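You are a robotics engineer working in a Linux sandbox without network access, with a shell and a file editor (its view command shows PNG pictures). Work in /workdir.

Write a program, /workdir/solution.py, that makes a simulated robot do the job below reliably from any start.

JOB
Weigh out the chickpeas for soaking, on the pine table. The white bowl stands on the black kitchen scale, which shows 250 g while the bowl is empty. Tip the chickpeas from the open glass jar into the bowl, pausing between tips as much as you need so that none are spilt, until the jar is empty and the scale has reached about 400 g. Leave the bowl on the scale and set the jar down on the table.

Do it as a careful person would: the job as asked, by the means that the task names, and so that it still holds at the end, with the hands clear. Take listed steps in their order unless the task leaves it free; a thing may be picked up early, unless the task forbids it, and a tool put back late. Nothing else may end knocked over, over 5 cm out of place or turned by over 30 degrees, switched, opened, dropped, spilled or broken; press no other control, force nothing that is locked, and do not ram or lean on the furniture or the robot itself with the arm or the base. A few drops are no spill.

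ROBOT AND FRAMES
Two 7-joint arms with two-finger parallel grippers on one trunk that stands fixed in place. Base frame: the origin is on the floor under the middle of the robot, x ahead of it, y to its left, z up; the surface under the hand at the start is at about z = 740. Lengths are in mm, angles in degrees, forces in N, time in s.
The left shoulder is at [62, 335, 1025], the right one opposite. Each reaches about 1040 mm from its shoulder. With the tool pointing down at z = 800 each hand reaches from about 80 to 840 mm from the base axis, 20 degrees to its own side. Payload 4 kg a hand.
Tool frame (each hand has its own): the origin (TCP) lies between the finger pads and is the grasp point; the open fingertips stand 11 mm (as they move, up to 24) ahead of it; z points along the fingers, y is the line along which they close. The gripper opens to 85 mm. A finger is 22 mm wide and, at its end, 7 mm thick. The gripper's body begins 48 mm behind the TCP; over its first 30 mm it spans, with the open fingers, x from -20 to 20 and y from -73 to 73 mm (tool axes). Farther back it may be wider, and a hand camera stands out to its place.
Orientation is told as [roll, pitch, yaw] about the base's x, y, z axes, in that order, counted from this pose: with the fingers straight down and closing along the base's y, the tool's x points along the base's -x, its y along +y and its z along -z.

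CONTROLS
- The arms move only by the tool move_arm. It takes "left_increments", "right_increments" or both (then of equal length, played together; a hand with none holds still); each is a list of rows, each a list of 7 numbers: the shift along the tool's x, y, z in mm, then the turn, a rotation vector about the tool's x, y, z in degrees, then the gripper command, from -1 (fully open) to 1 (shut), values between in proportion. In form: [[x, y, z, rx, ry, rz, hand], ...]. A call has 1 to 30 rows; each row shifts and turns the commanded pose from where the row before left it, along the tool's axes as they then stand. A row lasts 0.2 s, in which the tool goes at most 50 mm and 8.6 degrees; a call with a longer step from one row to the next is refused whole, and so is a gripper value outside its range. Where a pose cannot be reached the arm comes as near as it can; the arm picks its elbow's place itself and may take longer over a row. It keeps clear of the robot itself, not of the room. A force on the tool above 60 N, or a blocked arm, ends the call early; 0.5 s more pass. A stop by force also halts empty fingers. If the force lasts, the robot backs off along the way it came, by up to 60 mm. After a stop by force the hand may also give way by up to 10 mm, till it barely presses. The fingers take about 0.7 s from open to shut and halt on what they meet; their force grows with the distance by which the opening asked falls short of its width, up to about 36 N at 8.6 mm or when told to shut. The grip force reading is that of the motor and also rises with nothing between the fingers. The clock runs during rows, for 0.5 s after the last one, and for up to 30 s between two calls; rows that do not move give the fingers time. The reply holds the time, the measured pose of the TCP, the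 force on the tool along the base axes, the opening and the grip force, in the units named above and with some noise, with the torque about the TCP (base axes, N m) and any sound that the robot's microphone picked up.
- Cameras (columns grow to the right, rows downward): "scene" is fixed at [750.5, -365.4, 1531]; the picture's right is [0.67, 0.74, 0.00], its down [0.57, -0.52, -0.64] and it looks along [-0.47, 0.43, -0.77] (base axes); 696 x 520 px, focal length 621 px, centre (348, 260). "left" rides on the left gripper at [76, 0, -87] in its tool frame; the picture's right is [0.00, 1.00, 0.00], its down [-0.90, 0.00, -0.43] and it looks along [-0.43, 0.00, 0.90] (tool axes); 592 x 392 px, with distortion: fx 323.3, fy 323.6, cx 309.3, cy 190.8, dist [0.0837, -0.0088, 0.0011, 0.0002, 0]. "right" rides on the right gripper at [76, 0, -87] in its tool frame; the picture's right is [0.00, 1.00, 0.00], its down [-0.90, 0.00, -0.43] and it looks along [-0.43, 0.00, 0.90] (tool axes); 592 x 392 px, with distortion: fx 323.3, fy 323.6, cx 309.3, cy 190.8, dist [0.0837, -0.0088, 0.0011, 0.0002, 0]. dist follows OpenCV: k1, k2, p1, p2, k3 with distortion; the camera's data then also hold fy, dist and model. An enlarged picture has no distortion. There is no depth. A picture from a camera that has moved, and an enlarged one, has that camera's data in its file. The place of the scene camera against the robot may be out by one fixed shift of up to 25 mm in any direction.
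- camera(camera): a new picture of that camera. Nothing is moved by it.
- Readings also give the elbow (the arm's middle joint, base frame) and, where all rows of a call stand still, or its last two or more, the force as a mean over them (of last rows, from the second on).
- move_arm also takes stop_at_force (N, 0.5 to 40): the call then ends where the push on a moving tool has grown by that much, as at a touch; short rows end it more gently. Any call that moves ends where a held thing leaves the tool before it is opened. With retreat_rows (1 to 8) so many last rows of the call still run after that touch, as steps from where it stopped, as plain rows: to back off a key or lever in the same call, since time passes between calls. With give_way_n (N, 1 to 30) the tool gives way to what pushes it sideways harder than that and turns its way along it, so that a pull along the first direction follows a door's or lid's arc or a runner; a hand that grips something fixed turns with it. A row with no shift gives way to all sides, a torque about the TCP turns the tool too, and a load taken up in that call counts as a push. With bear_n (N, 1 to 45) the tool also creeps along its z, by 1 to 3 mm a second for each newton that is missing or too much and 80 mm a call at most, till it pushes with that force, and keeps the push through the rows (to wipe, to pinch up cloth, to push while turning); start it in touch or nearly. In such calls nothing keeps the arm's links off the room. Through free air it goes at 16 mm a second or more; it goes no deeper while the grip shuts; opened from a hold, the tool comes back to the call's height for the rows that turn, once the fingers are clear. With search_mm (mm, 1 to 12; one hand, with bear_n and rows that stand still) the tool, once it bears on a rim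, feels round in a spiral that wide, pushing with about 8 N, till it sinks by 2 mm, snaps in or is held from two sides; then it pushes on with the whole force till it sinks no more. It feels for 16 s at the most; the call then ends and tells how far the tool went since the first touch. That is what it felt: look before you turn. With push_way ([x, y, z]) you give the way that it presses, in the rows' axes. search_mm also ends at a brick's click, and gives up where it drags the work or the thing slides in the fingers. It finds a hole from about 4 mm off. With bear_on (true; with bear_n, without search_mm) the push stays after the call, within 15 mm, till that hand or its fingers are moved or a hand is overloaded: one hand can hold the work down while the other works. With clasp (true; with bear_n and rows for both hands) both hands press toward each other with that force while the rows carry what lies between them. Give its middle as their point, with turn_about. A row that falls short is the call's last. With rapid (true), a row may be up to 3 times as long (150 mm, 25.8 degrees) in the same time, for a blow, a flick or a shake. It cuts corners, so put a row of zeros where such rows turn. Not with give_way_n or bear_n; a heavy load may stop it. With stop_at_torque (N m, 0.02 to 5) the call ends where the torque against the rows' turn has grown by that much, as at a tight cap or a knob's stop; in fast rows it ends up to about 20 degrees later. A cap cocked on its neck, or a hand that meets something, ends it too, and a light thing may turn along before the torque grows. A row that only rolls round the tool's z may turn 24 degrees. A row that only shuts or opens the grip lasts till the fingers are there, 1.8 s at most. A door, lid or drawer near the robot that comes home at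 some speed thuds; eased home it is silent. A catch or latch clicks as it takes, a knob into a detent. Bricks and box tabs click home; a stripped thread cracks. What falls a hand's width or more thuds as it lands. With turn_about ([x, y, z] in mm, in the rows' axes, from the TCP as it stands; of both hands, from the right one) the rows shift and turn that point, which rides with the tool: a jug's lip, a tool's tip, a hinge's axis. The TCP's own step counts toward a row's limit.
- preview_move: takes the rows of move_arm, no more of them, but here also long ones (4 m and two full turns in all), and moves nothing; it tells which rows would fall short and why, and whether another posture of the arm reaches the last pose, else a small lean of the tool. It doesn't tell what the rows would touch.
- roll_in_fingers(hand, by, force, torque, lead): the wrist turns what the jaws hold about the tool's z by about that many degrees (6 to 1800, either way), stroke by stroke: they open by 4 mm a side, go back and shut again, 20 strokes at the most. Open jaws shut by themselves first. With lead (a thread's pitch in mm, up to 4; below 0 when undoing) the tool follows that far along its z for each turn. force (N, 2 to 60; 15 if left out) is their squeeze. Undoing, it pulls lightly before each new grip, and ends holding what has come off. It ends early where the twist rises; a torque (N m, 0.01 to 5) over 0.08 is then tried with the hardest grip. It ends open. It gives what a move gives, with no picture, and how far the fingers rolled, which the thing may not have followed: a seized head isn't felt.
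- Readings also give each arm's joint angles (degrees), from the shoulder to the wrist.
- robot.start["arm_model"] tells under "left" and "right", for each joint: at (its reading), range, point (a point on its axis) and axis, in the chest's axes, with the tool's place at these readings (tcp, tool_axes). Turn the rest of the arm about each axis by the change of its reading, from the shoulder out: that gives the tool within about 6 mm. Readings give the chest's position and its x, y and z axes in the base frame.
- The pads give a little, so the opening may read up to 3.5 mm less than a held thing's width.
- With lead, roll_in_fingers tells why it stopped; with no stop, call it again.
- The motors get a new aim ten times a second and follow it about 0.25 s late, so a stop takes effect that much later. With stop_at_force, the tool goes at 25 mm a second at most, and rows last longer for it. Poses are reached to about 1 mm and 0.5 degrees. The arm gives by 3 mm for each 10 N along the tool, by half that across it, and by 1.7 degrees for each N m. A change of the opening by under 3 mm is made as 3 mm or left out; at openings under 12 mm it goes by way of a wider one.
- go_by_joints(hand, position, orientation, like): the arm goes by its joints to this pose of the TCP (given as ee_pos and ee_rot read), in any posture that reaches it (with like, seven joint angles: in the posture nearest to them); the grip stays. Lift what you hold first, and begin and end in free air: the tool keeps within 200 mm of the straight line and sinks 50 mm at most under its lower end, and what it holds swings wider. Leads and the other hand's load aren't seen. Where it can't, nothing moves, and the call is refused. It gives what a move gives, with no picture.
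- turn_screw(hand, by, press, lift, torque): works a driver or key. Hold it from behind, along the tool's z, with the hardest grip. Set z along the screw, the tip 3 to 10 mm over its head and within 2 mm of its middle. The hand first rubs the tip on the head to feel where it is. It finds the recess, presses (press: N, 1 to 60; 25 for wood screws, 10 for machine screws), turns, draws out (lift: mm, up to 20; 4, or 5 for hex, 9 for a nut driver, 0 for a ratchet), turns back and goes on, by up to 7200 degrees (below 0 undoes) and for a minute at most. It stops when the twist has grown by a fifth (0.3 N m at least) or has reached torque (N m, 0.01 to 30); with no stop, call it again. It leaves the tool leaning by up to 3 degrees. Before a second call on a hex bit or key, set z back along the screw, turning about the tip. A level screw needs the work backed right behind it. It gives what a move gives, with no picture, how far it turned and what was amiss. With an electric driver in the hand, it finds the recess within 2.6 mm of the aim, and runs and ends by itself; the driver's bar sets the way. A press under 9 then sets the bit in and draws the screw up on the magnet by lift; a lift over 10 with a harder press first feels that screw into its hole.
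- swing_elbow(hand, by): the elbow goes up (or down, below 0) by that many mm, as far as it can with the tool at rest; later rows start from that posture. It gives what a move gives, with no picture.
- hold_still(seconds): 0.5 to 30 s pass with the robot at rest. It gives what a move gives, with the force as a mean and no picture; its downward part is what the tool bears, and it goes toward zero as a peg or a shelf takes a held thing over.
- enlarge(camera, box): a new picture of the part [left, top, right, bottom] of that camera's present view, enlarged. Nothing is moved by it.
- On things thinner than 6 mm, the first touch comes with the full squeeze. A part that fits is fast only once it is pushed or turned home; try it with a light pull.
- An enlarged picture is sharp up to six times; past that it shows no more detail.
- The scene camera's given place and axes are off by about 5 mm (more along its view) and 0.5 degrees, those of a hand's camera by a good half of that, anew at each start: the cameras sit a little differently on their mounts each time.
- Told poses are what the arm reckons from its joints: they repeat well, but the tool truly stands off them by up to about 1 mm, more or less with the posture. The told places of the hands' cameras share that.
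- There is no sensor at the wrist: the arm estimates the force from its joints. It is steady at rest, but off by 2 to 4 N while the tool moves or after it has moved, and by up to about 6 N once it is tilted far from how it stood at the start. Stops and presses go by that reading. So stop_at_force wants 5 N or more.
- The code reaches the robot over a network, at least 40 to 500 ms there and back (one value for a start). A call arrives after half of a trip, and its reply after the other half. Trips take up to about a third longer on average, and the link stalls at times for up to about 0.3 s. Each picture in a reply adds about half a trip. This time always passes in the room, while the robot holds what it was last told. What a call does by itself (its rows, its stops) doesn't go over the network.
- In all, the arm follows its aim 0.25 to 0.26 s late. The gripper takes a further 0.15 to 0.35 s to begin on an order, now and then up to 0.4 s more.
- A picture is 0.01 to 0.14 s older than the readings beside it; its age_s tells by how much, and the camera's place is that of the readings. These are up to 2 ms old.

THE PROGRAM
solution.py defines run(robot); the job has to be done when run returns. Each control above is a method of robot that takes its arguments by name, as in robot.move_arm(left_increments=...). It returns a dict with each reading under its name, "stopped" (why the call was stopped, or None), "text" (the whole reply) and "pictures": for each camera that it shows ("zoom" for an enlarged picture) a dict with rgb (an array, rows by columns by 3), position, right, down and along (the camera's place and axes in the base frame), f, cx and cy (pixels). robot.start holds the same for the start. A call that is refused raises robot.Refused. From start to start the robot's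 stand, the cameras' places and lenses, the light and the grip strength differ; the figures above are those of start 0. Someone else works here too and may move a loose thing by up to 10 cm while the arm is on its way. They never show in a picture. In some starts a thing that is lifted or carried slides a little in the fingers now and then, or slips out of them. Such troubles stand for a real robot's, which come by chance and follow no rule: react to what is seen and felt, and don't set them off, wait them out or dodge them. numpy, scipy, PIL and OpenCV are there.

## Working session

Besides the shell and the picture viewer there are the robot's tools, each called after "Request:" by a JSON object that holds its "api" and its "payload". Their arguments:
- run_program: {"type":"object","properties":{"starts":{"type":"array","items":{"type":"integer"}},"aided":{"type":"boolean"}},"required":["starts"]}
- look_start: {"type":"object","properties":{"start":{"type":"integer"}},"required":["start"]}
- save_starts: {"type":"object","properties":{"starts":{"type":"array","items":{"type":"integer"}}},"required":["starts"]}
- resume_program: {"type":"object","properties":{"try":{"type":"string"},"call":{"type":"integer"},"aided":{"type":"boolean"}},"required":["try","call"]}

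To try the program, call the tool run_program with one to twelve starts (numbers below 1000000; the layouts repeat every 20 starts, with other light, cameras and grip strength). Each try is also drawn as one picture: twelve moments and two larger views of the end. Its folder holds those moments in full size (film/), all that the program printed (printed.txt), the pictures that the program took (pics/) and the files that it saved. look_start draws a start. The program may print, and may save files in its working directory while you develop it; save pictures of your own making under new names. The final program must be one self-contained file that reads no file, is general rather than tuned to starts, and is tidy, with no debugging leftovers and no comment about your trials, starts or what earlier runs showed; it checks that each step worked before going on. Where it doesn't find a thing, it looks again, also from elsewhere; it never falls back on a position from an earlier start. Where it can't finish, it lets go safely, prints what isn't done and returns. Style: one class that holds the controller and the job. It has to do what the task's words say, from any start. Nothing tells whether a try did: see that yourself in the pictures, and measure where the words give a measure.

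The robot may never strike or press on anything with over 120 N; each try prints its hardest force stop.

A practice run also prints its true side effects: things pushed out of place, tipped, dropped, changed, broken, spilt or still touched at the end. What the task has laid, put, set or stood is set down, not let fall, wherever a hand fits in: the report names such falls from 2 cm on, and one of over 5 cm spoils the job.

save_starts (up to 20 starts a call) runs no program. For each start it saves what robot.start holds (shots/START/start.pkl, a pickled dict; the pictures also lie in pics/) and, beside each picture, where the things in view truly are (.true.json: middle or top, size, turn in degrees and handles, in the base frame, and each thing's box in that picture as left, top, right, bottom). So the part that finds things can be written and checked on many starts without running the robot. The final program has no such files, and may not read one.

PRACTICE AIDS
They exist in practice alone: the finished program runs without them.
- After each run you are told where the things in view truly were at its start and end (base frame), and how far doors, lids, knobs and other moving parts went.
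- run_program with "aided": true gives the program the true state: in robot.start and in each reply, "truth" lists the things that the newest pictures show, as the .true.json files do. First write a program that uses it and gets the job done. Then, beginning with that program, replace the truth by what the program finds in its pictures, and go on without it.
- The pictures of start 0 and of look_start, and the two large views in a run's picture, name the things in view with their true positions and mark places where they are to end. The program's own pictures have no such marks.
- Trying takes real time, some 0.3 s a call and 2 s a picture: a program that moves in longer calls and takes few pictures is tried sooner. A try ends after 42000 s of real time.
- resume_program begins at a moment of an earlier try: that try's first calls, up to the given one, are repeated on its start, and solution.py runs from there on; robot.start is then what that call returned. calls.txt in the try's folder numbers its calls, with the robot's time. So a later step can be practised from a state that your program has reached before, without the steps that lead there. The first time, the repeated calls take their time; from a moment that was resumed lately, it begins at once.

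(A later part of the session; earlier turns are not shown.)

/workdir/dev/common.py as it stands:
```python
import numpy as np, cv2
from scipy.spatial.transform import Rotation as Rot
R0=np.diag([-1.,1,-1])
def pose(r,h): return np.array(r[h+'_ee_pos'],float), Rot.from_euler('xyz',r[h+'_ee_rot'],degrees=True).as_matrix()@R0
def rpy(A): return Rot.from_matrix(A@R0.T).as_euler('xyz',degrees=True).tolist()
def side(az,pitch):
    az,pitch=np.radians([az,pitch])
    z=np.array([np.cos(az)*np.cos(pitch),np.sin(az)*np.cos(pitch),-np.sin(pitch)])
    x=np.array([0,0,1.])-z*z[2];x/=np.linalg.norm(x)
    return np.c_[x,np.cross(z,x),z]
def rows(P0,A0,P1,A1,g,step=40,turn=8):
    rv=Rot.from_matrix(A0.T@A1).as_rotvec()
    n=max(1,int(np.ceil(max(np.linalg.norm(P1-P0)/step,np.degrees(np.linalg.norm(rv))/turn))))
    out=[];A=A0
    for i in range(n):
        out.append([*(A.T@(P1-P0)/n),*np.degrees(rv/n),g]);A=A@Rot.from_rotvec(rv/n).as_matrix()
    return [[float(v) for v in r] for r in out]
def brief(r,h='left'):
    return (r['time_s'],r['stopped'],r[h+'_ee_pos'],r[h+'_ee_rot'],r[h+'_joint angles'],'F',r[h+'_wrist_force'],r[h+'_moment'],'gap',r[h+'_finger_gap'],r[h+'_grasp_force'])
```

View /tmp/a.png

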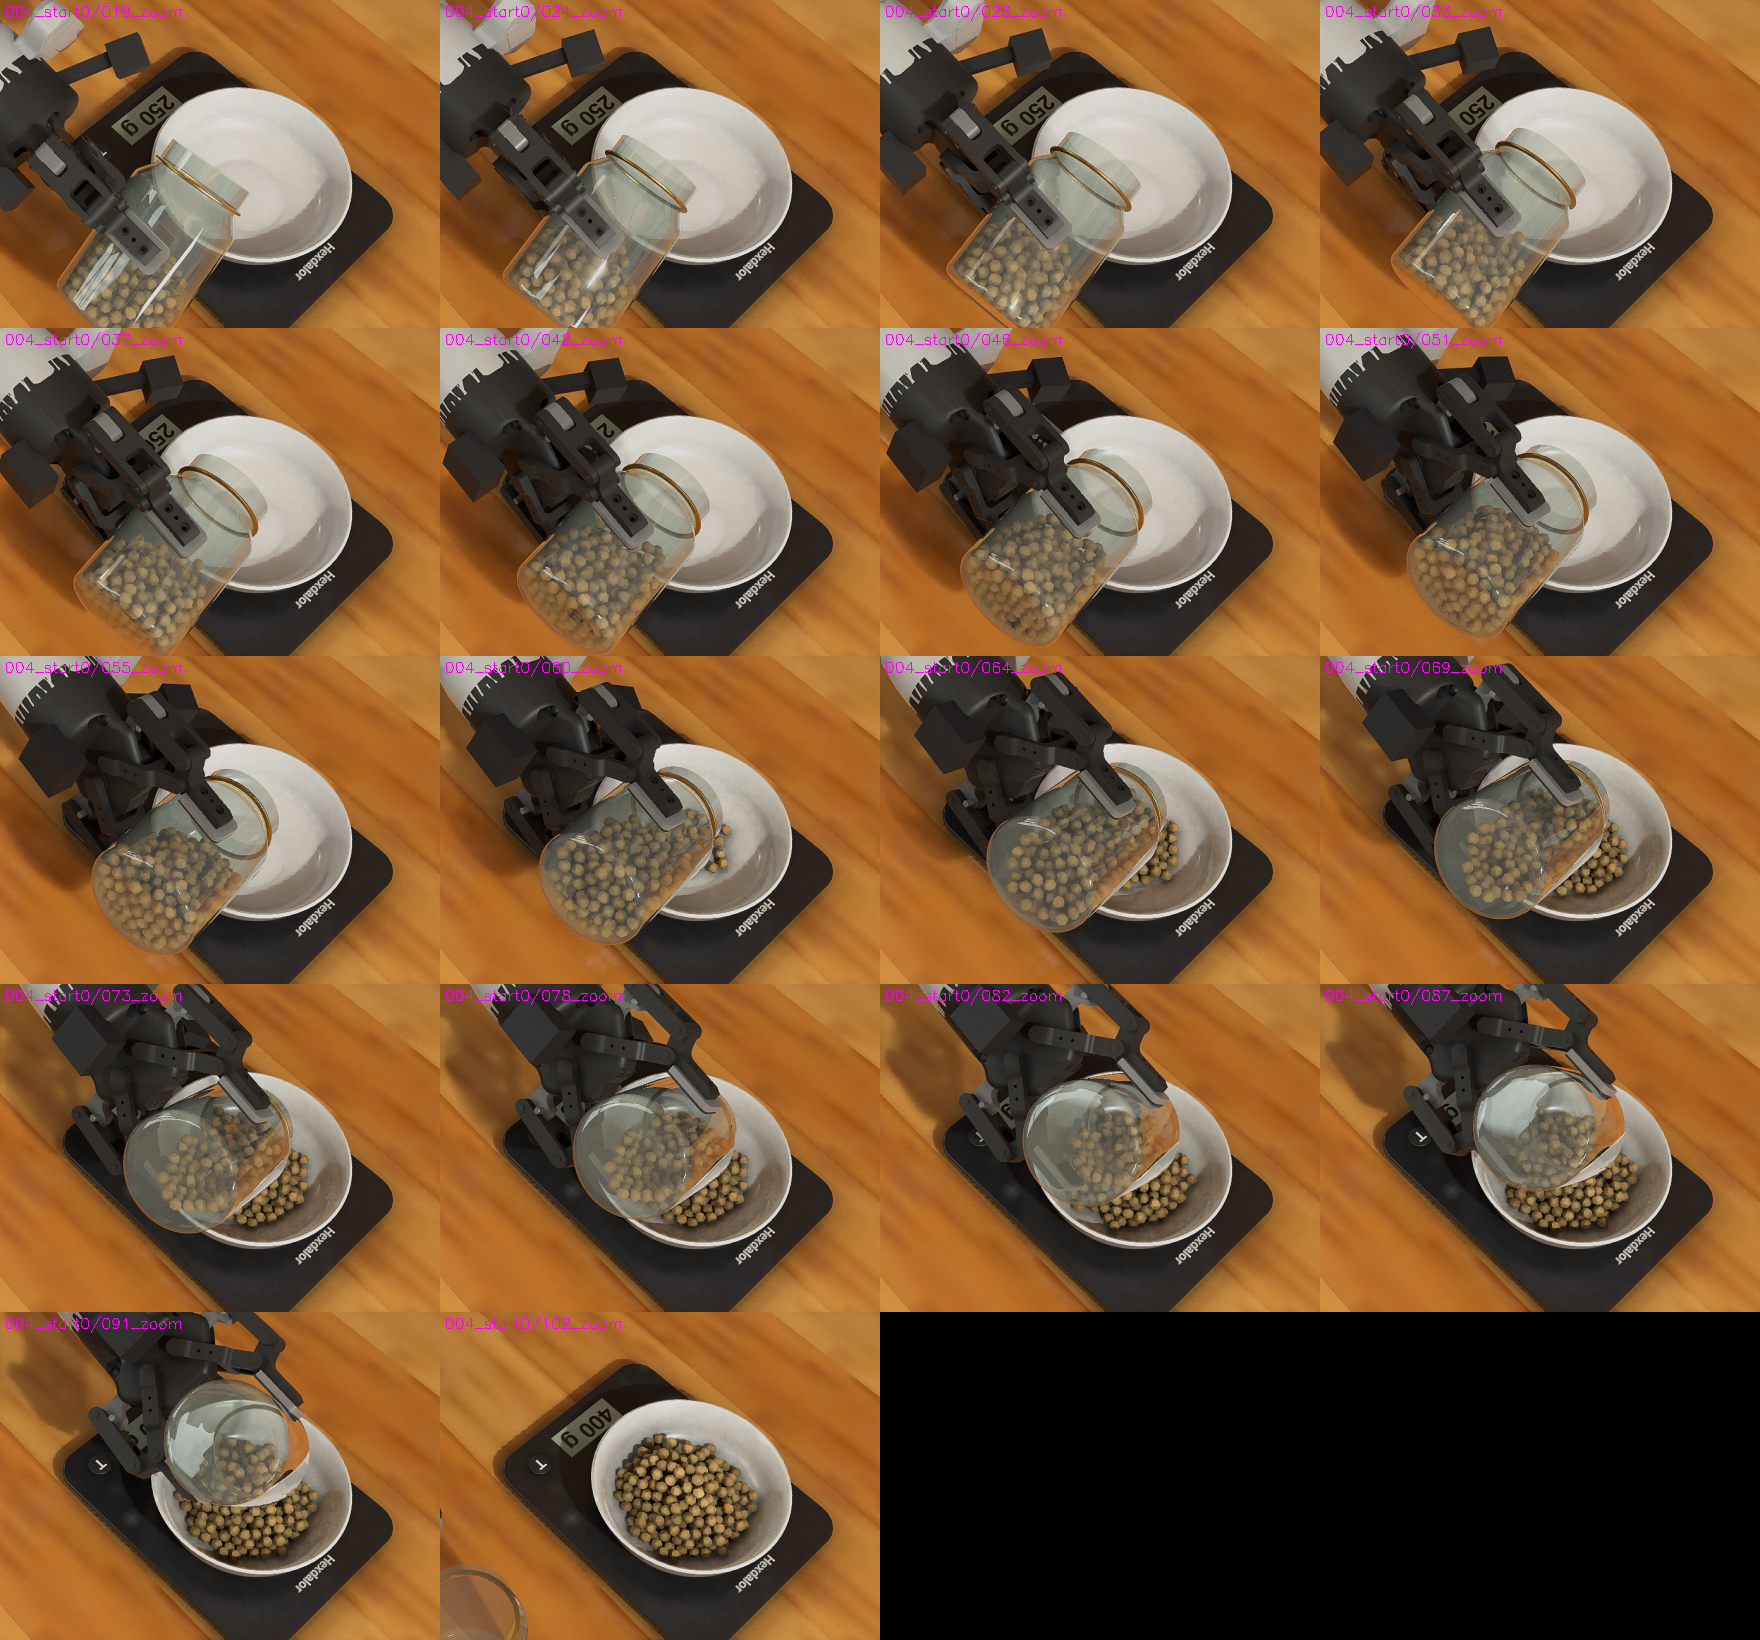

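View /tmp/b.png

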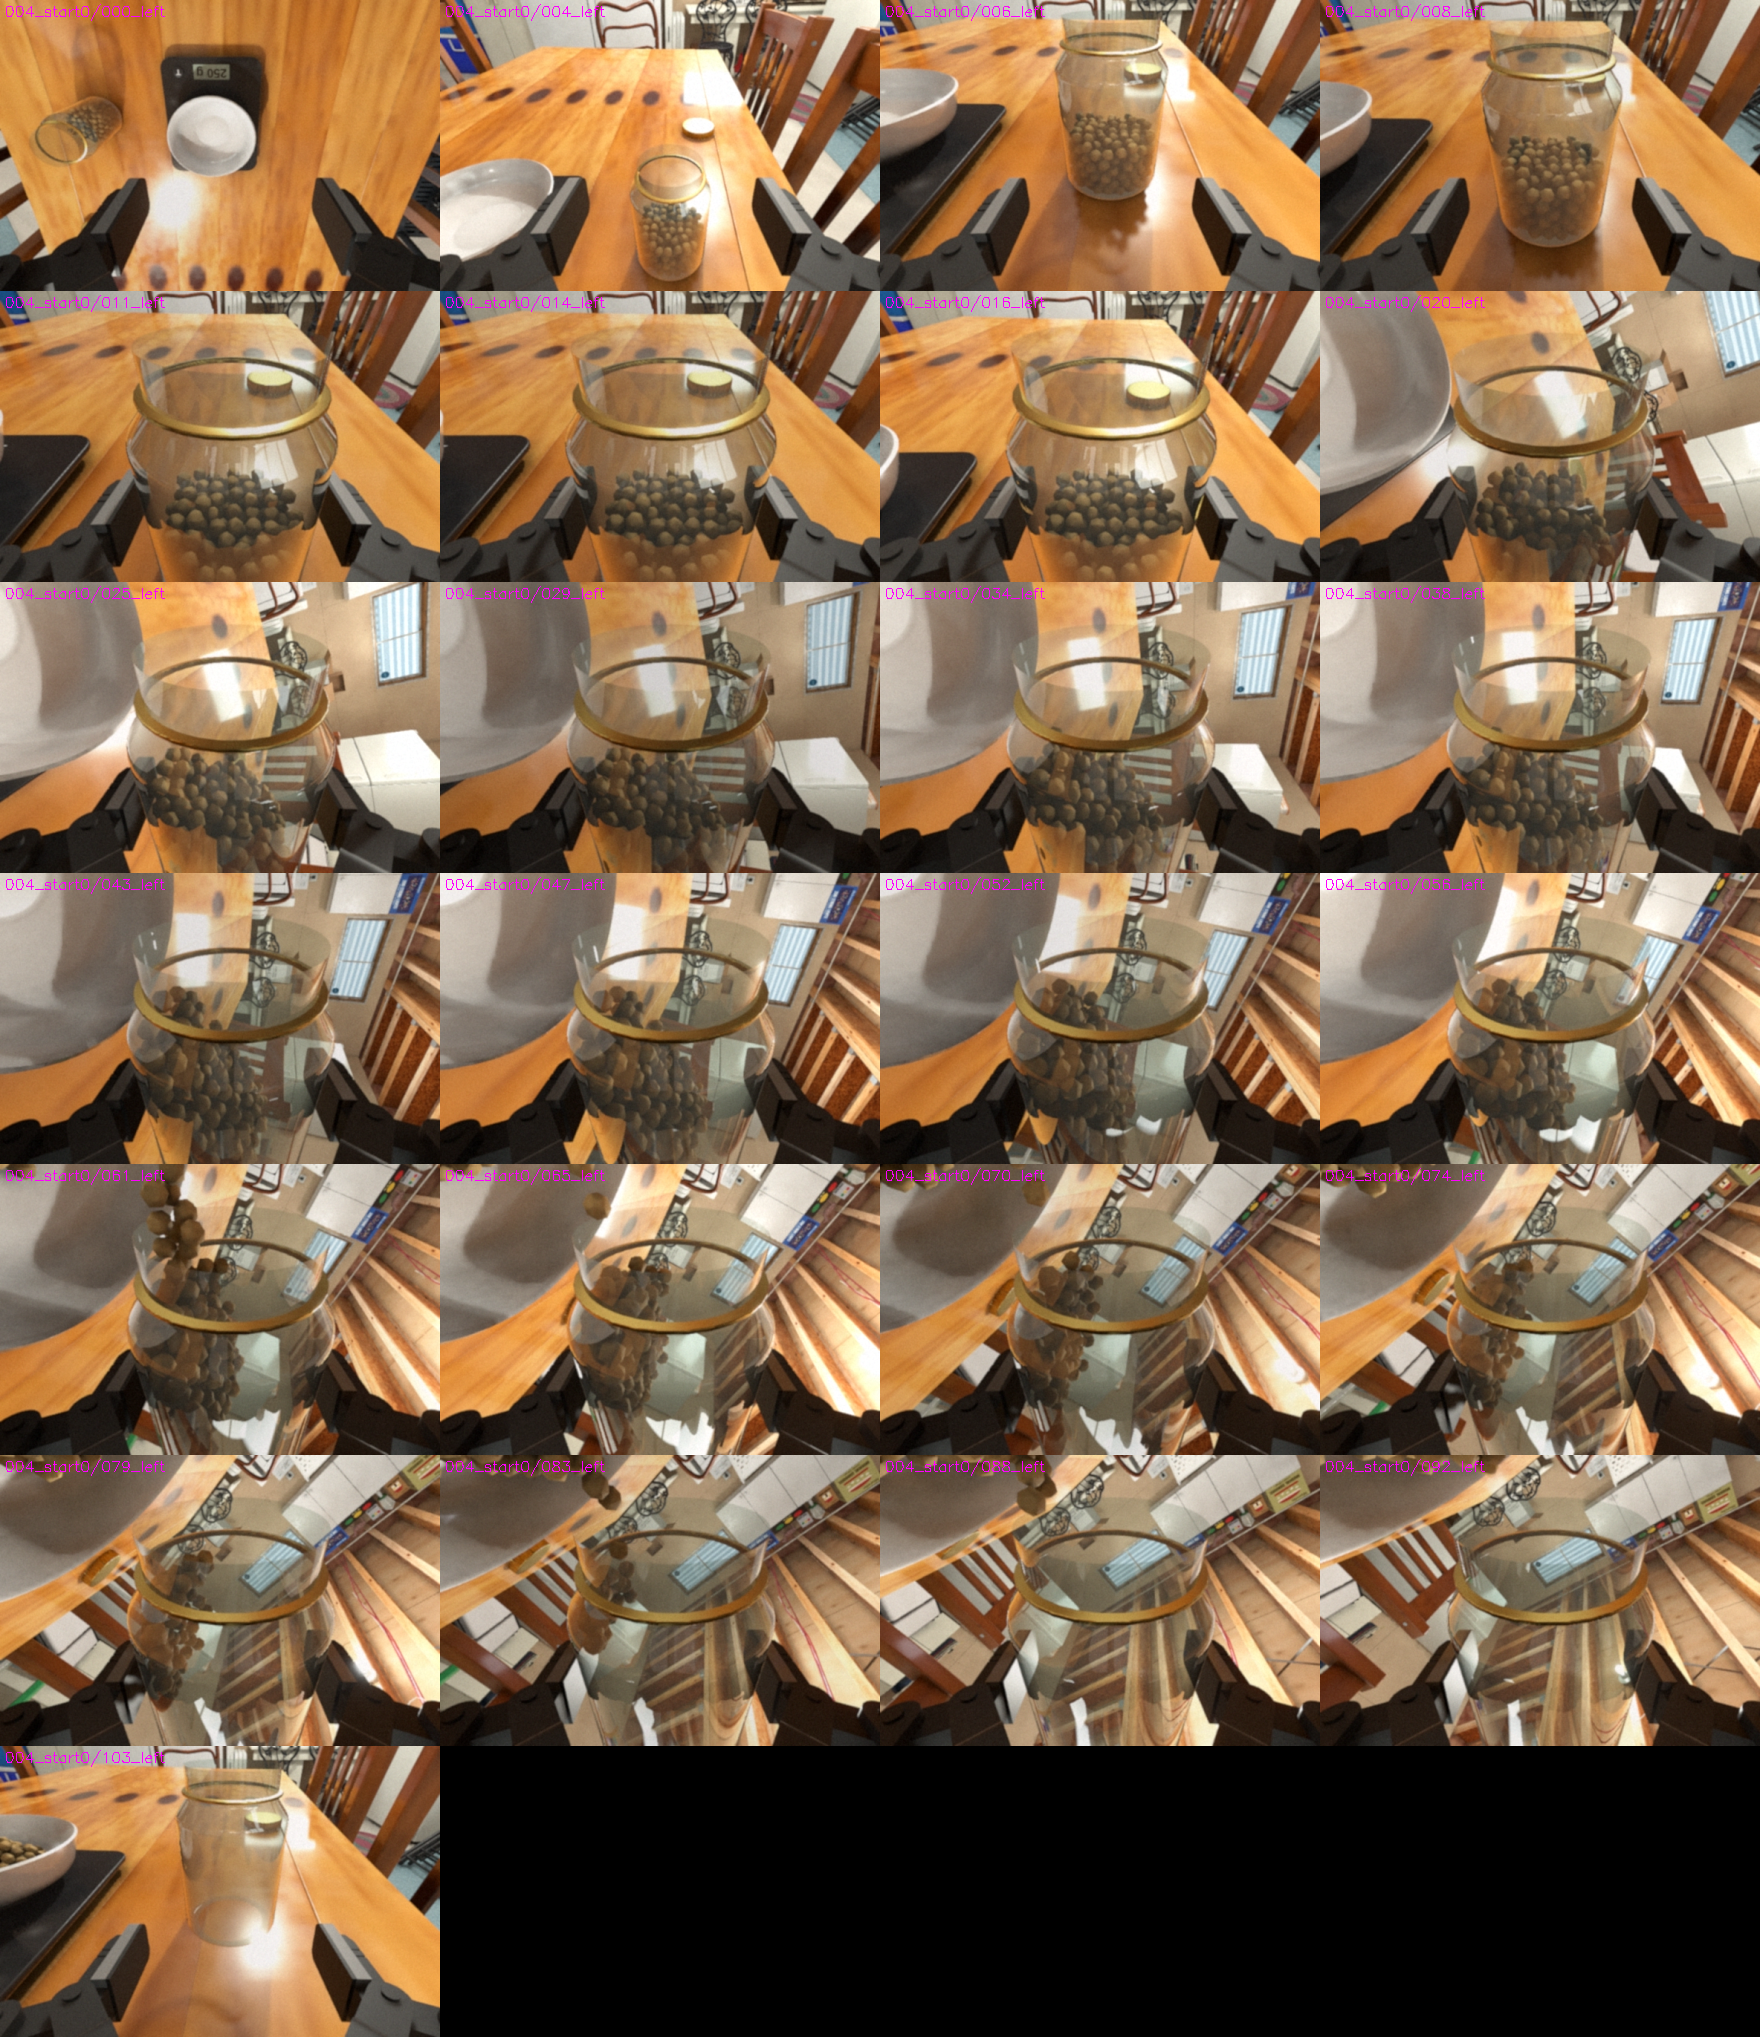

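```bash
cd /workdir; cat dev/common.py > solution.py; cat >> solution.py <<'EOF'
import pickle
Z=np.array([0,0,1.])
def rot(v,deg): return Rot.from_rotvec(np.array(v,float)*np.radians(deg)).as_matrix()
def run(robot):
    log=[]
    try: run2(robot,log)
    finally: pickle.dump(log,open('log.pkl','wb'))
def run2(robot,log):
    r=robot.start; log.append(('start',r)); last={}
    def T():
        for t in r['truth']: last[t['name']]=t
        return last
    def note(tag,h='left'):
        t=T();P,A=pose(r,'left');j=t['chickpea jar']
        print(tag,r['time_s'],r['stopped'],P,'gap',r['left_finger_gap'],r['left_grasp_force'],'F',r['left_wrist_force'],'jar',j['centre'],j['tilt'],'inhand',(A.T@(j['centre']-P)).round(0),'bowl',t['bowl']['centre'],[l for l in r['text'].split('\n') if not l.startswith(('left_','right_','chest','time','left joints','right joints'))])
    def path(tag,h,ps,g,step=40,turn=8,hold=0,**k):
        nonlocal r
        rs=[];c=pose(r,h)
        for P,A in ps:
            rs+=rows(*c,np.array(P,float),A,g,step,turn);c=(np.array(P,float),A)
        rs+=[[0,0,0,0,0,0,g]]*hold
        for i in range(0,len(rs),30):
            r=robot.move_arm(**{h+'_increments':rs[i:i+30]},**k)
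            note(tag)
            if r['stopped']: break
    def cam(tag,c,box=None):
        q=robot.camera(camera=c) if box is None else robot.enlarge(camera=c,box=box)
        log.append((tag,dict(r,pictures=q['pictures'],truth=q['truth'])))
        for t in q['truth']: last[t['name']]=t
        return q['pictures'][c if box is None else 'zoom']
    def box(p,X,rad):
        X=np.array(X)-p['position'];d=X@p['along'];u=p['cx']+p['f']*(X@p['right'])/d;v=p['cy']+p['f']*(X@p['down'])/d;s=p['f']*rad/d
        return [int(max(0,u-1.5*s)),int(max(0,v-s)),int(min(592,u+1.5*s)),int(min(392,v+s))]
    jar=lambda:np.array(T()['chickpea jar']['centre'])
    J=jar(); note('start')
    path('hover','right',[([J[0]-50,J[1]-80,1150],R0)],-1,hold=2)
    p=cam('hover','right'); cam('hoverzoom','right',box(p,J+[0,0,30],70))
    b=np.array(T()['kitchen scale tare button']['centre'])+[0,58,0]; cam('disp0','right',box(p,b,45))
    A=side(0,8); h=np.array([1.,0,0]); J=jar()
    G=np.array([J[0],J[1],740+57.])-4*h
    r=robot.go_by_joints(hand='left',position=(G-130*h+200*Z).tolist(),orientation=rpy(A),like=[72,52,-10,100,-78,-85,28]); note('joints')
    cam('high','left')
    def GG():
        J=jar();return np.array([J[0],J[1],740+57.])-4*h
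    path('mid','left',[(GG()-120*h+70*Z,A)],-1,hold=2); cam('mid','left')
    path('pre','left',[(GG()-90*h+10*Z,A)],-1,hold=2); cam('pre','left')
    path('near','left',[(GG()-40*h,A)],-1,step=15,hold=2); cam('near','left')
    G=GG()
    path('in','left',[(G,A)],-1,step=8,hold=2); cam('in','left')
    path('shut','left',[(G,A)],1,hold=4); cam('shut','left')
    J=jar();P,A=pose(r,'left');foot=A.T@(np.array([J[0],J[1],740])-P); ax=A.T@Z
    path('lift','left',[(G+10*Z,A)],1,step=5,hold=2)
    if r['stopped']: return
    B=np.array(T()['bowl']['centre']); B[2]=805
    def pour(th,lip,az=95,spin=12):
        d=np.array([np.cos(np.radians(az)),np.sin(np.radians(az)),0])
        Rk=rot(np.cross(Z,d),th); Aa=Rk@side(az-90+spin,8)
        return lip-Rk@(32*d)-Aa@(foot+128*ax),Aa
    d=np.array([np.cos(np.radians(95)),np.sin(np.radians(95)),0])
    def lip(th):
        return B+d*np.interp(th,[0,50,80,100,140],[-105,-50,-28,-25,-20])+Z*np.interp(th,[0,20,50,70,90,110,140],[75,92,76,48,20,10,10])
    for ths in ([0],[10,20,30],[40,50,60],[70,80,90],[95,100]):
        path(f'tilt{ths[-1]}','left',[pour(th,lip(th)) for th in ths],1,step=10,turn=3,hold=2)
        if r['stopped']: cam('stopped','left');cam('stopped','right');return
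        if ths[-1] in (0,60,100): cam(f'tilt{ths[-1]}','left')
    for th in range(105,151,5):
        path(f'tilt{th}','left',[pour(th,lip(th))],1,step=5,turn=1,hold=3)
        if r['stopped']: cam('stopped','left');cam('stopped','right');return
        if th in (120,150): cam(f'tilt{th}','left')
    for ths in (range(140,99,-10),range(90,49,-10),range(40,-1,-10)):
        path(f'back{ths[-1]}','left',[pour(th,lip(th)) for th in ths],1,step=20,turn=6)
    cam('back','left')
    path('home','left',[(G+20*Z,A)],1,step=20)
    p=cam('endhover','right'); cam('endzoom','right',box(p,jar()+[0,0,0],70)); cam('disp1','right',box(p,b,45))
    path('down','left',[(G-8*Z,A)],1,step=2,stop_at_force=6)
    path('open','left',[pose(r,'left')],-1,hold=4)
    path('out','left',[(pose(r,'left')[0]-90*h,A)],-1,step=10)
    cam('out','left')
EOF
cp solution.py dev/probe1.py
```

```text
(no output)
```

Request:
{"api": "run_program", "payload": {"starts": [1,2,3,4,5,6,7,8,9,10,11,12], "aided": true}}

```text
start 1: the program ran to its end; ended at 77 s after 49 calls; force stops 0; side effects: none; picture: runs/005_start1/film.png
truly, at the start (base frame, mm): chickpea jar middle [530.0, -60.0, 804.0], turned -90.0 degrees; bowl middle [548.0, 150.0, 781.0], turned -90.0 degrees; kitchen scale tare button middle [444.0, 95.0, 759.0], slid to -0.0 (shut 0.0, open 2.0); kitchen scale middle [530.0, 150.0, 749.0], turned -90.0 degrees
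truly, at the end (base frame, mm): chickpea jar middle [532.0, -60.0, 804.0], turned -90.0 degrees; bowl middle [548.0, 150.0, 781.0], turned -90.0 degrees; kitchen scale tare button middle [444.0, 95.0, 759.0], slid to -0.0 (shut 0.0, open 2.0); kitchen scale middle [530.0, 150.0, 749.0], turned -90.0 degrees; lid middle [800.0, -120.0, 747.0], turned -90.0 degrees; pine chair middle [583.0, -127.0, 471.0], turned 179.0 degrees
truly, parts that move: kitchen scale tare button slides from 0 (shut) to 2 (open) mm: -0 at the start, -0 to -0 on the way, -0 at the end
[1.3, 1.5, -3.7] jar [554.0, 83.0, 872.0] 115 inhand [8. 1. 3.] bowl [548.0, 150.0, 781.0] []
tilt120 46.1 None [548.2  82.2 879.2] gap 79.3 35.5 F [1.5, 0.7, -3.4] jar [552.0, 88.0, 874.0] 120 inhand [ 8. -1.  4.] bowl [548.0, 150.0, 781.0] []
tilt125 48.5 None [549.3  88.2 882.8] gap 79.3 36.0 F [1.5, 0.5, -2.5] jar [553.0, 94.0, 878.0] 125 inhand [8. 0. 3.] bowl [548.0, 150.0, 781.0] []
tilt130 50.9 None [548.4  95.4 886.1] gap 79.3 34.9 F [2.5, 1.5, -3.0] jar [552.0, 101.0, 881.0] 130 inhand [8. 0. 3.] bowl [548.0, 150.0, 781.0] []
tilt135 53.3 None [547.6 101.8 889.6] gap 79.3 35.6 F [2.2, 1.1, -2.8] jar [552.0, 107.0, 883.0] 135 inhand [ 9. -0.  4.] bowl [548.0, 150.0, 781.0] []
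tilt140 55.5 None [547.2 109.1 890.9] gap 79.3 35.6 F [1.1, 1.3, -3.1] jar [552.0, 114.0, 885.0] 140 inhand [8. 1. 4.] bowl [548.0, 150.0, 781.0] []
tilt145 57.8 None [546.1 116.7 893. ] gap 79.3 35.7 F [1.1, 2.2, -2.1] jar [550.0, 120.0, 886.0] 145 inhand [ 8. -1.  3.] bowl [548.0, 150.0, 781.0] []
tilt150 60.2 None [546.2 122.  893.4] gap 79.3 35.7 F [0.8, 0.8, -2.4] jar [550.0, 125.0, 886.0] 150 inhand [ 8. -0.  3.] bowl [548.0, 150.0, 781.0] []
back100 62.8 None [551.1  60.6 865.8] gap 79.3 35.5 F [1.5, 0.7, -2.8] jar [555.0, 68.0, 863.0] 100 inhand [ 8. -0.  4.] bowl [548.0, 150.0, 781.0] []
back50 65.4 None [554.   23.8 859.5] gap 79.3 35.6 F [2.6, 0.8, -3.4] jar [558.0, 30.0, 863.0] 50 inhand [ 7. -0.  4.] bowl [548.0, 150.0, 781.0] []
back0 68.0 None [555.2  12.6 808.5] gap 79.3 35.5 F [2.8, -0.3, -3.2] jar [560.0, 14.0, 816.0] 0 inhand [8. 0. 4.] bowl [548.0, 150.0, 781.0] []
home 69.4 None [526.2 -60.2 816.4] gap 79.3 35.1 F [2.8, 0.7, -2.8] jar [531.0, -60.0, 824.0] 0 inhand [ 8. -0.  4.] bowl [548.0, 150.0, 781.0] []
down 72.9 stopped in row 14 (left hand): the force on the tool changed by as much as was asked; the commanded pose now lies on the row's line, as far along as the tool got [527.5 -60.4 796.7] gap 79.3 35.4 F [1.5, -0.3, -0.6] jar [532.0, -60.0, 804.0] 0 inhand [ 8. -0.  3.] bowl [548.0, 150.0, 781.0] ["stopped in row 14 (left hand): the force on the tool changed by as much as was asked; the commanded pose now lies on the row's line, as far along as the tool got"]
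open 74.7 None [527.5 -60.3 796.6] gap 85.3 0.0 F [1.1, -0.3, -0.1] jar [532.0, -60.0, 804.0] 0 inhand [ 8. -0.  3.] bowl [548.0, 150.0, 781.0] []
out 77.1 None [436.9 -59.4 796.1] gap 85.3 0.1 F [2.1, -0.1, -0.9] jar [532.0, -60.0, 804.0] 0 inhand [21. -0. 93.] bowl [548.0, 150.0, 781.0] []

start 2: the program ran to its end; ended at 80 s after 49 calls; force stops 0; side effects: none; picture: runs/005_start2/film.png
truly, at the start (base frame, mm): chickpea jar middle [530.0, -110.0, 804.0], turned -90.0 degrees; bowl middle [548.0, 100.0, 781.0], turned -90.0 degrees; kitchen scale tare button middle [444.0, 45.0, 759.0], slid to -0.0 (shut 0.0, open 2.0); kitchen scale middle [530.0, 100.0, 749.0], turned -90.0 degrees
truly, at the end (base frame, mm): chickpea jar middle [530.0, -108.0, 804.0], turned -89.0 degrees; bowl middle [548.0, 100.0, 781.0], turned -90.0 degrees; kitchen scale tare button middle [444.0, 45.0, 759.0], slid to -0.0 (shut 0.0, open 2.0); kitchen scale middle [530.0, 100.0, 749.0], turned -90.0 degrees; lid middle [800.0, -170.0, 747.0], turned -90.0 degrees; pine chair middle [583.0, -177.0, 471.0], turned 179.0 degrees
truly, parts that move: kitchen scale tare button slides from 0 (shut) to 2 (open) mm: -0 at the start, -0 to -0 on the way, -0 at the end
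2.6] jar [553.0, 34.0, 874.0] 115 inhand [8. 1. 3.] bowl [548.0, 100.0, 781.0] []
tilt120 47.4 None [550.1  34.3 880.5] gap 79.2 30.4 F [0.4, -1.1, -1.6] jar [554.0, 41.0, 877.0] 120 inhand [8. 1. 3.] bowl [548.0, 100.0, 781.0] []
tilt125 50.0 None [549.9  39.7 883.4] gap 79.2 30.9 F [0.6, -0.9, -0.1] jar [553.0, 46.0, 880.0] 125 inhand [7. 1. 2.] bowl [548.0, 100.0, 781.0] []
tilt130 52.4 None [548.9  47.1 888. ] gap 79.2 30.0 F [0.8, -1.6, -0.3] jar [553.0, 53.0, 884.0] 130 inhand [7. 1. 3.] bowl [548.0, 100.0, 781.0] []
tilt135 54.6 None [547.9  53.2 888.9] gap 79.2 30.4 F [1.0, -1.8, -0.1] jar [552.0, 59.0, 885.0] 135 inhand [7. 2. 3.] bowl [548.0, 100.0, 781.0] []
tilt140 56.8 None [546.8  61.7 891.8] gap 79.2 30.8 F [1.2, -1.7, -0.1] jar [550.0, 67.0, 887.0] 140 inhand [7. 1. 2.] bowl [548.0, 100.0, 781.0] []
tilt145 59.1 None [546.7  67.6 893. ] gap 79.2 30.7 F [-0.1, -1.5, -0.8] jar [550.0, 72.0, 888.0] 145 inhand [7. 1. 3.] bowl [548.0, 100.0, 781.0] []
tilt150 61.6 None [545.9  75.3 893.4] gap 79.2 30.5 F [-0.4, -1.9, 0.0] jar [550.0, 79.0, 888.0] 150 inhand [7. 1. 3.] bowl [548.0, 100.0, 781.0] []
back100 64.3 None [552.1  10.4 866.6] gap 79.2 30.2 F [0.4, -2.1, -0.7] jar [556.0, 18.0, 865.0] 100 inhand [8. 1. 3.] bowl [548.0, 100.0, 781.0] []
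back50 66.9 None [555.  -26.3 861.5] gap 79.2 30.6 F [-0.5, -2.0, -0.9] jar [559.0, -19.0, 865.0] 50 inhand [ 8. -1.  4.] bowl [548.0, 100.0, 781.0] []
back0 69.5 None [556.7 -39.4 809.5] gap 79.2 30.5 F [0.9, -2.2, -0.8] jar [561.0, -37.0, 816.0] 1 inhand [ 7. -1.  4.] bowl [548.0, 100.0, 781.0] []
home 71.1 None [ 524.9 -109.5  817.2] gap 79.2 31.1 F [0.3, -2.1, -1.3] jar [529.0, -108.0, 824.0] 0 inhand [ 7. -1.  3.] bowl [548.0, 100.0, 781.0] []
down 75.0 stopped in row 14 (left hand): the force on the tool changed by as much as was asked; the commanded pose now lies on the row's line, as far along as the tool got [ 525.5 -109.7  797.4] gap 79.2 30.3 F [-0.5, -1.8, 0.7] jar [530.0, -108.0, 804.0] 0 inhand [ 7. -2.  4.] bowl [548.0, 100.0, 781.0] ["stopped in row 14 (left hand): the force on the tool changed by as much as was asked; the commanded pose now lies on the row's line, as far along as the tool got"]
open 77.0 None [ 525.5 -109.7  797.4] gap 85.2 0.0 F [-0.4, -1.7, 0.6] jar [530.0, -108.0, 804.0] 0 inhand [ 7. -2.  4.] bowl [548.0, 100.0, 781.0] []
out 79.4 None [ 436.2 -109.3  797.5] gap 85.2 0.1 F [1.1, -2.1, 1.0] jar [530.0, -108.0, 804.0] 0 inhand [20. -1. 92.] bowl [548.0, 100.0, 781.0] []

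start 3: the program ran to its end; ended at 80 s after 49 calls; force stops 0; side effects: none; picture: runs/005_start3/film.png
truly, at the start (base frame, mm): chickpea jar middle [530.0, -160.0, 804.0], turned -90.0 degrees; bowl middle [548.0, 50.0, 781.0], turned -90.0 degrees; kitchen scale tare button middle [444.0, -5.0, 759.0], slid to -0.0 (shut 0.0, open 2.0); kitchen scale middle [530.0, 50.0, 749.0], turned -90.0 degrees
truly, at the end (base frame, mm): chickpea jar middle [527.0, -159.0, 804.0], turned -84.0 degrees; bowl middle [548.0, 50.0, 781.0], turned -90.0 degrees; kitchen scale tare button middle [444.0, -5.0, 759.0], slid to -0.0 (shut 0.0, open 2.0); kitchen scale middle [530.0, 50.0, 749.0], turned -90.0 degrees; lid middle [800.0, -220.0, 747.0], turned -90.0 degrees; pine chair middle [583.0, -227.0, 471.0], turned 179.0 degrees
truly, parts that move: kitchen scale tare button slides from 0 (shut) to 2 (open) mm: -0 at the start, -0 to -0 on the way, -0 at the end
29.0, 878.0] 115 inhand [-6.  0.  2.] bowl [548.0, 50.0, 781.0] []
tilt120 48.5 None [549.2 -16.8 878.9] gap 78.8 29.3 F [1.1, -2.1, -3.9] jar [551.0, -23.0, 882.0] 120 inhand [-7. -0.  2.] bowl [548.0, 50.0, 781.0] []
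tilt125 51.1 None [549.9 -11.3 882.6] gap 78.8 29.4 F [0.1, -4.5, -5.2] jar [552.0, -17.0, 886.0] 125 inhand [-6. -0.  3.] bowl [548.0, 50.0, 781.0] []
tilt130 53.5 None [547.6  -5.1 885.7] gap 78.8 29.5 F [-0.8, -4.4, -4.6] jar [550.0, -10.0, 889.0] 130 inhand [-6. -0.  3.] bowl [548.0, 50.0, 781.0] []
tilt135 56.0 None [547.8   2.6 888.3] gap 78.8 29.2 F [1.3, -4.5, -4.4] jar [550.0, -2.0, 893.0] 135 inhand [-6.  0.  3.] bowl [548.0, 50.0, 781.0] []
tilt140 58.2 None [546.9   9.6 890.5] gap 78.8 29.7 F [-0.5, -3.6, -3.0] jar [549.0, 5.0, 895.0] 140 inhand [-6. -0.  3.] bowl [548.0, 50.0, 781.0] []
tilt145 60.6 None [546.9  15.9 891.8] gap 78.8 30.0 F [-0.2, -3.5, -4.6] jar [549.0, 12.0, 897.0] 145 inhand [-6.  0.  3.] bowl [548.0, 50.0, 781.0] []
tilt150 63.0 None [546.6  22.3 892.9] gap 78.8 29.7 F [0.5, -4.4, -4.6] jar [549.0, 19.0, 898.0] 150 inhand [-6. -0.  3.] bowl [548.0, 50.0, 781.0] []
back100 65.8 None [551.2 -38.8 864.9] gap 78.8 29.2 F [-1.0, -3.6, -3.8] jar [553.0, -45.0, 866.0] 100 inhand [-6.  0.  2.] bowl [548.0, 50.0, 781.0] []
back50 68.6 None [554.5 -75.3 859.8] gap 78.8 29.5 F [0.2, -2.4, -3.3] jar [557.0, -80.0, 856.0] 50 inhand [-6.  1.  3.] bowl [548.0, 50.0, 781.0] []
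back0 71.2 None [555.5 -88.1 810.3] gap 78.8 29.4 F [1.2, -4.7, -2.0] jar [557.0, -88.0, 804.0] 0 inhand [-6.  0.  2.] bowl [548.0, 50.0, 781.0] []
home 73.0 None [ 525.4 -159.6  815.9] gap 78.8 30.0 F [-0.3, -3.3, -2.2] jar [527.0, -160.0, 810.0] 0 inhand [-6.  0.  2.] bowl [548.0, 50.0, 781.0] []
down 75.5 stopped in row 7 (left hand): the force on the tool changed by as much as was asked; the commanded pose now lies on the row's line, as far along as the tool got [ 525.9 -159.5  810.4] gap 78.8 30.0 F [0.4, -4.5, -0.2] jar [528.0, -160.0, 804.0] 0 inhand [-6.  1.  3.] bowl [548.0, 50.0, 781.0] ["stopped in row 7 (left hand): the force on the tool changed by as much as was asked; the commanded pose now lies on the row's line, as far along as the tool got"]
open 77.5 None [ 525.9 -159.5  810.4] gap 85.2 0.1 F [0.4, -4.5, -0.1] jar [527.0, -159.0, 804.0] 0 inhand [-6. -0.  2.] bowl [548.0, 50.0, 781.0] []
out 80.0 None [ 435.8 -160.1  810.3] gap 85.2 0.0 F [1.6, -4.7, -0.9] jar [527.0, -159.0, 804.0] 0 inhand [ 6. -1. 91.] bowl [548.0, 50.0, 781.0] []

start 4: the program ran to its end; ended at 88 s after 49 calls; force stops 0; side effects: none; picture: runs/005_start4/film.png
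truly, at the start (base frame, mm): chickpea jar middle [530.0, -60.0, 804.0], turned -90.0 degrees; bowl middle [548.0, 150.0, 781.0], turned -90.0 degrees; kitchen scale tare button middle [444.0, 95.0, 759.0], slid to -0.0 (shut 0.0, open 2.0); kitchen scale middle [530.0, 150.0, 749.0], turned -90.0 degrees
truly, at the end (base frame, mm): chickpea jar middle [530.0, -60.0, 804.0], turned -83.0 degrees; bowl middle [548.0, 150.0, 781.0], turned -90.0 degrees; kitchen scale tare button middle [444.0, 95.0, 759.0], slid to -0.0 (shut 0.0, open 2.0); kitchen scale middle [530.0, 150.0, 749.0], turned -90.0 degrees; lid middle [800.0, -120.0, 747.0], turned -90.0 degrees; pine chair middle [583.0, -127.0, 471.0], turned 179.0 degrees
truly, parts that move: kitchen scale tare button slides from 0 (shut) to 2 (open) mm: -0 at the start, -0 to -0 on the way, -0 at the end
 [4.8, -2.1, -1.9] jar [554.0, 79.0, 873.0] 115 inhand [3. 1. 3.] bowl [548.0, 150.0, 781.0] []
tilt120 53.1 None [550.2  83.5 878.5] gap 79.2 19.8 F [3.7, -1.5, -0.9] jar [554.0, 85.0, 877.0] 120 inhand [2. 0. 4.] bowl [548.0, 150.0, 781.0] []
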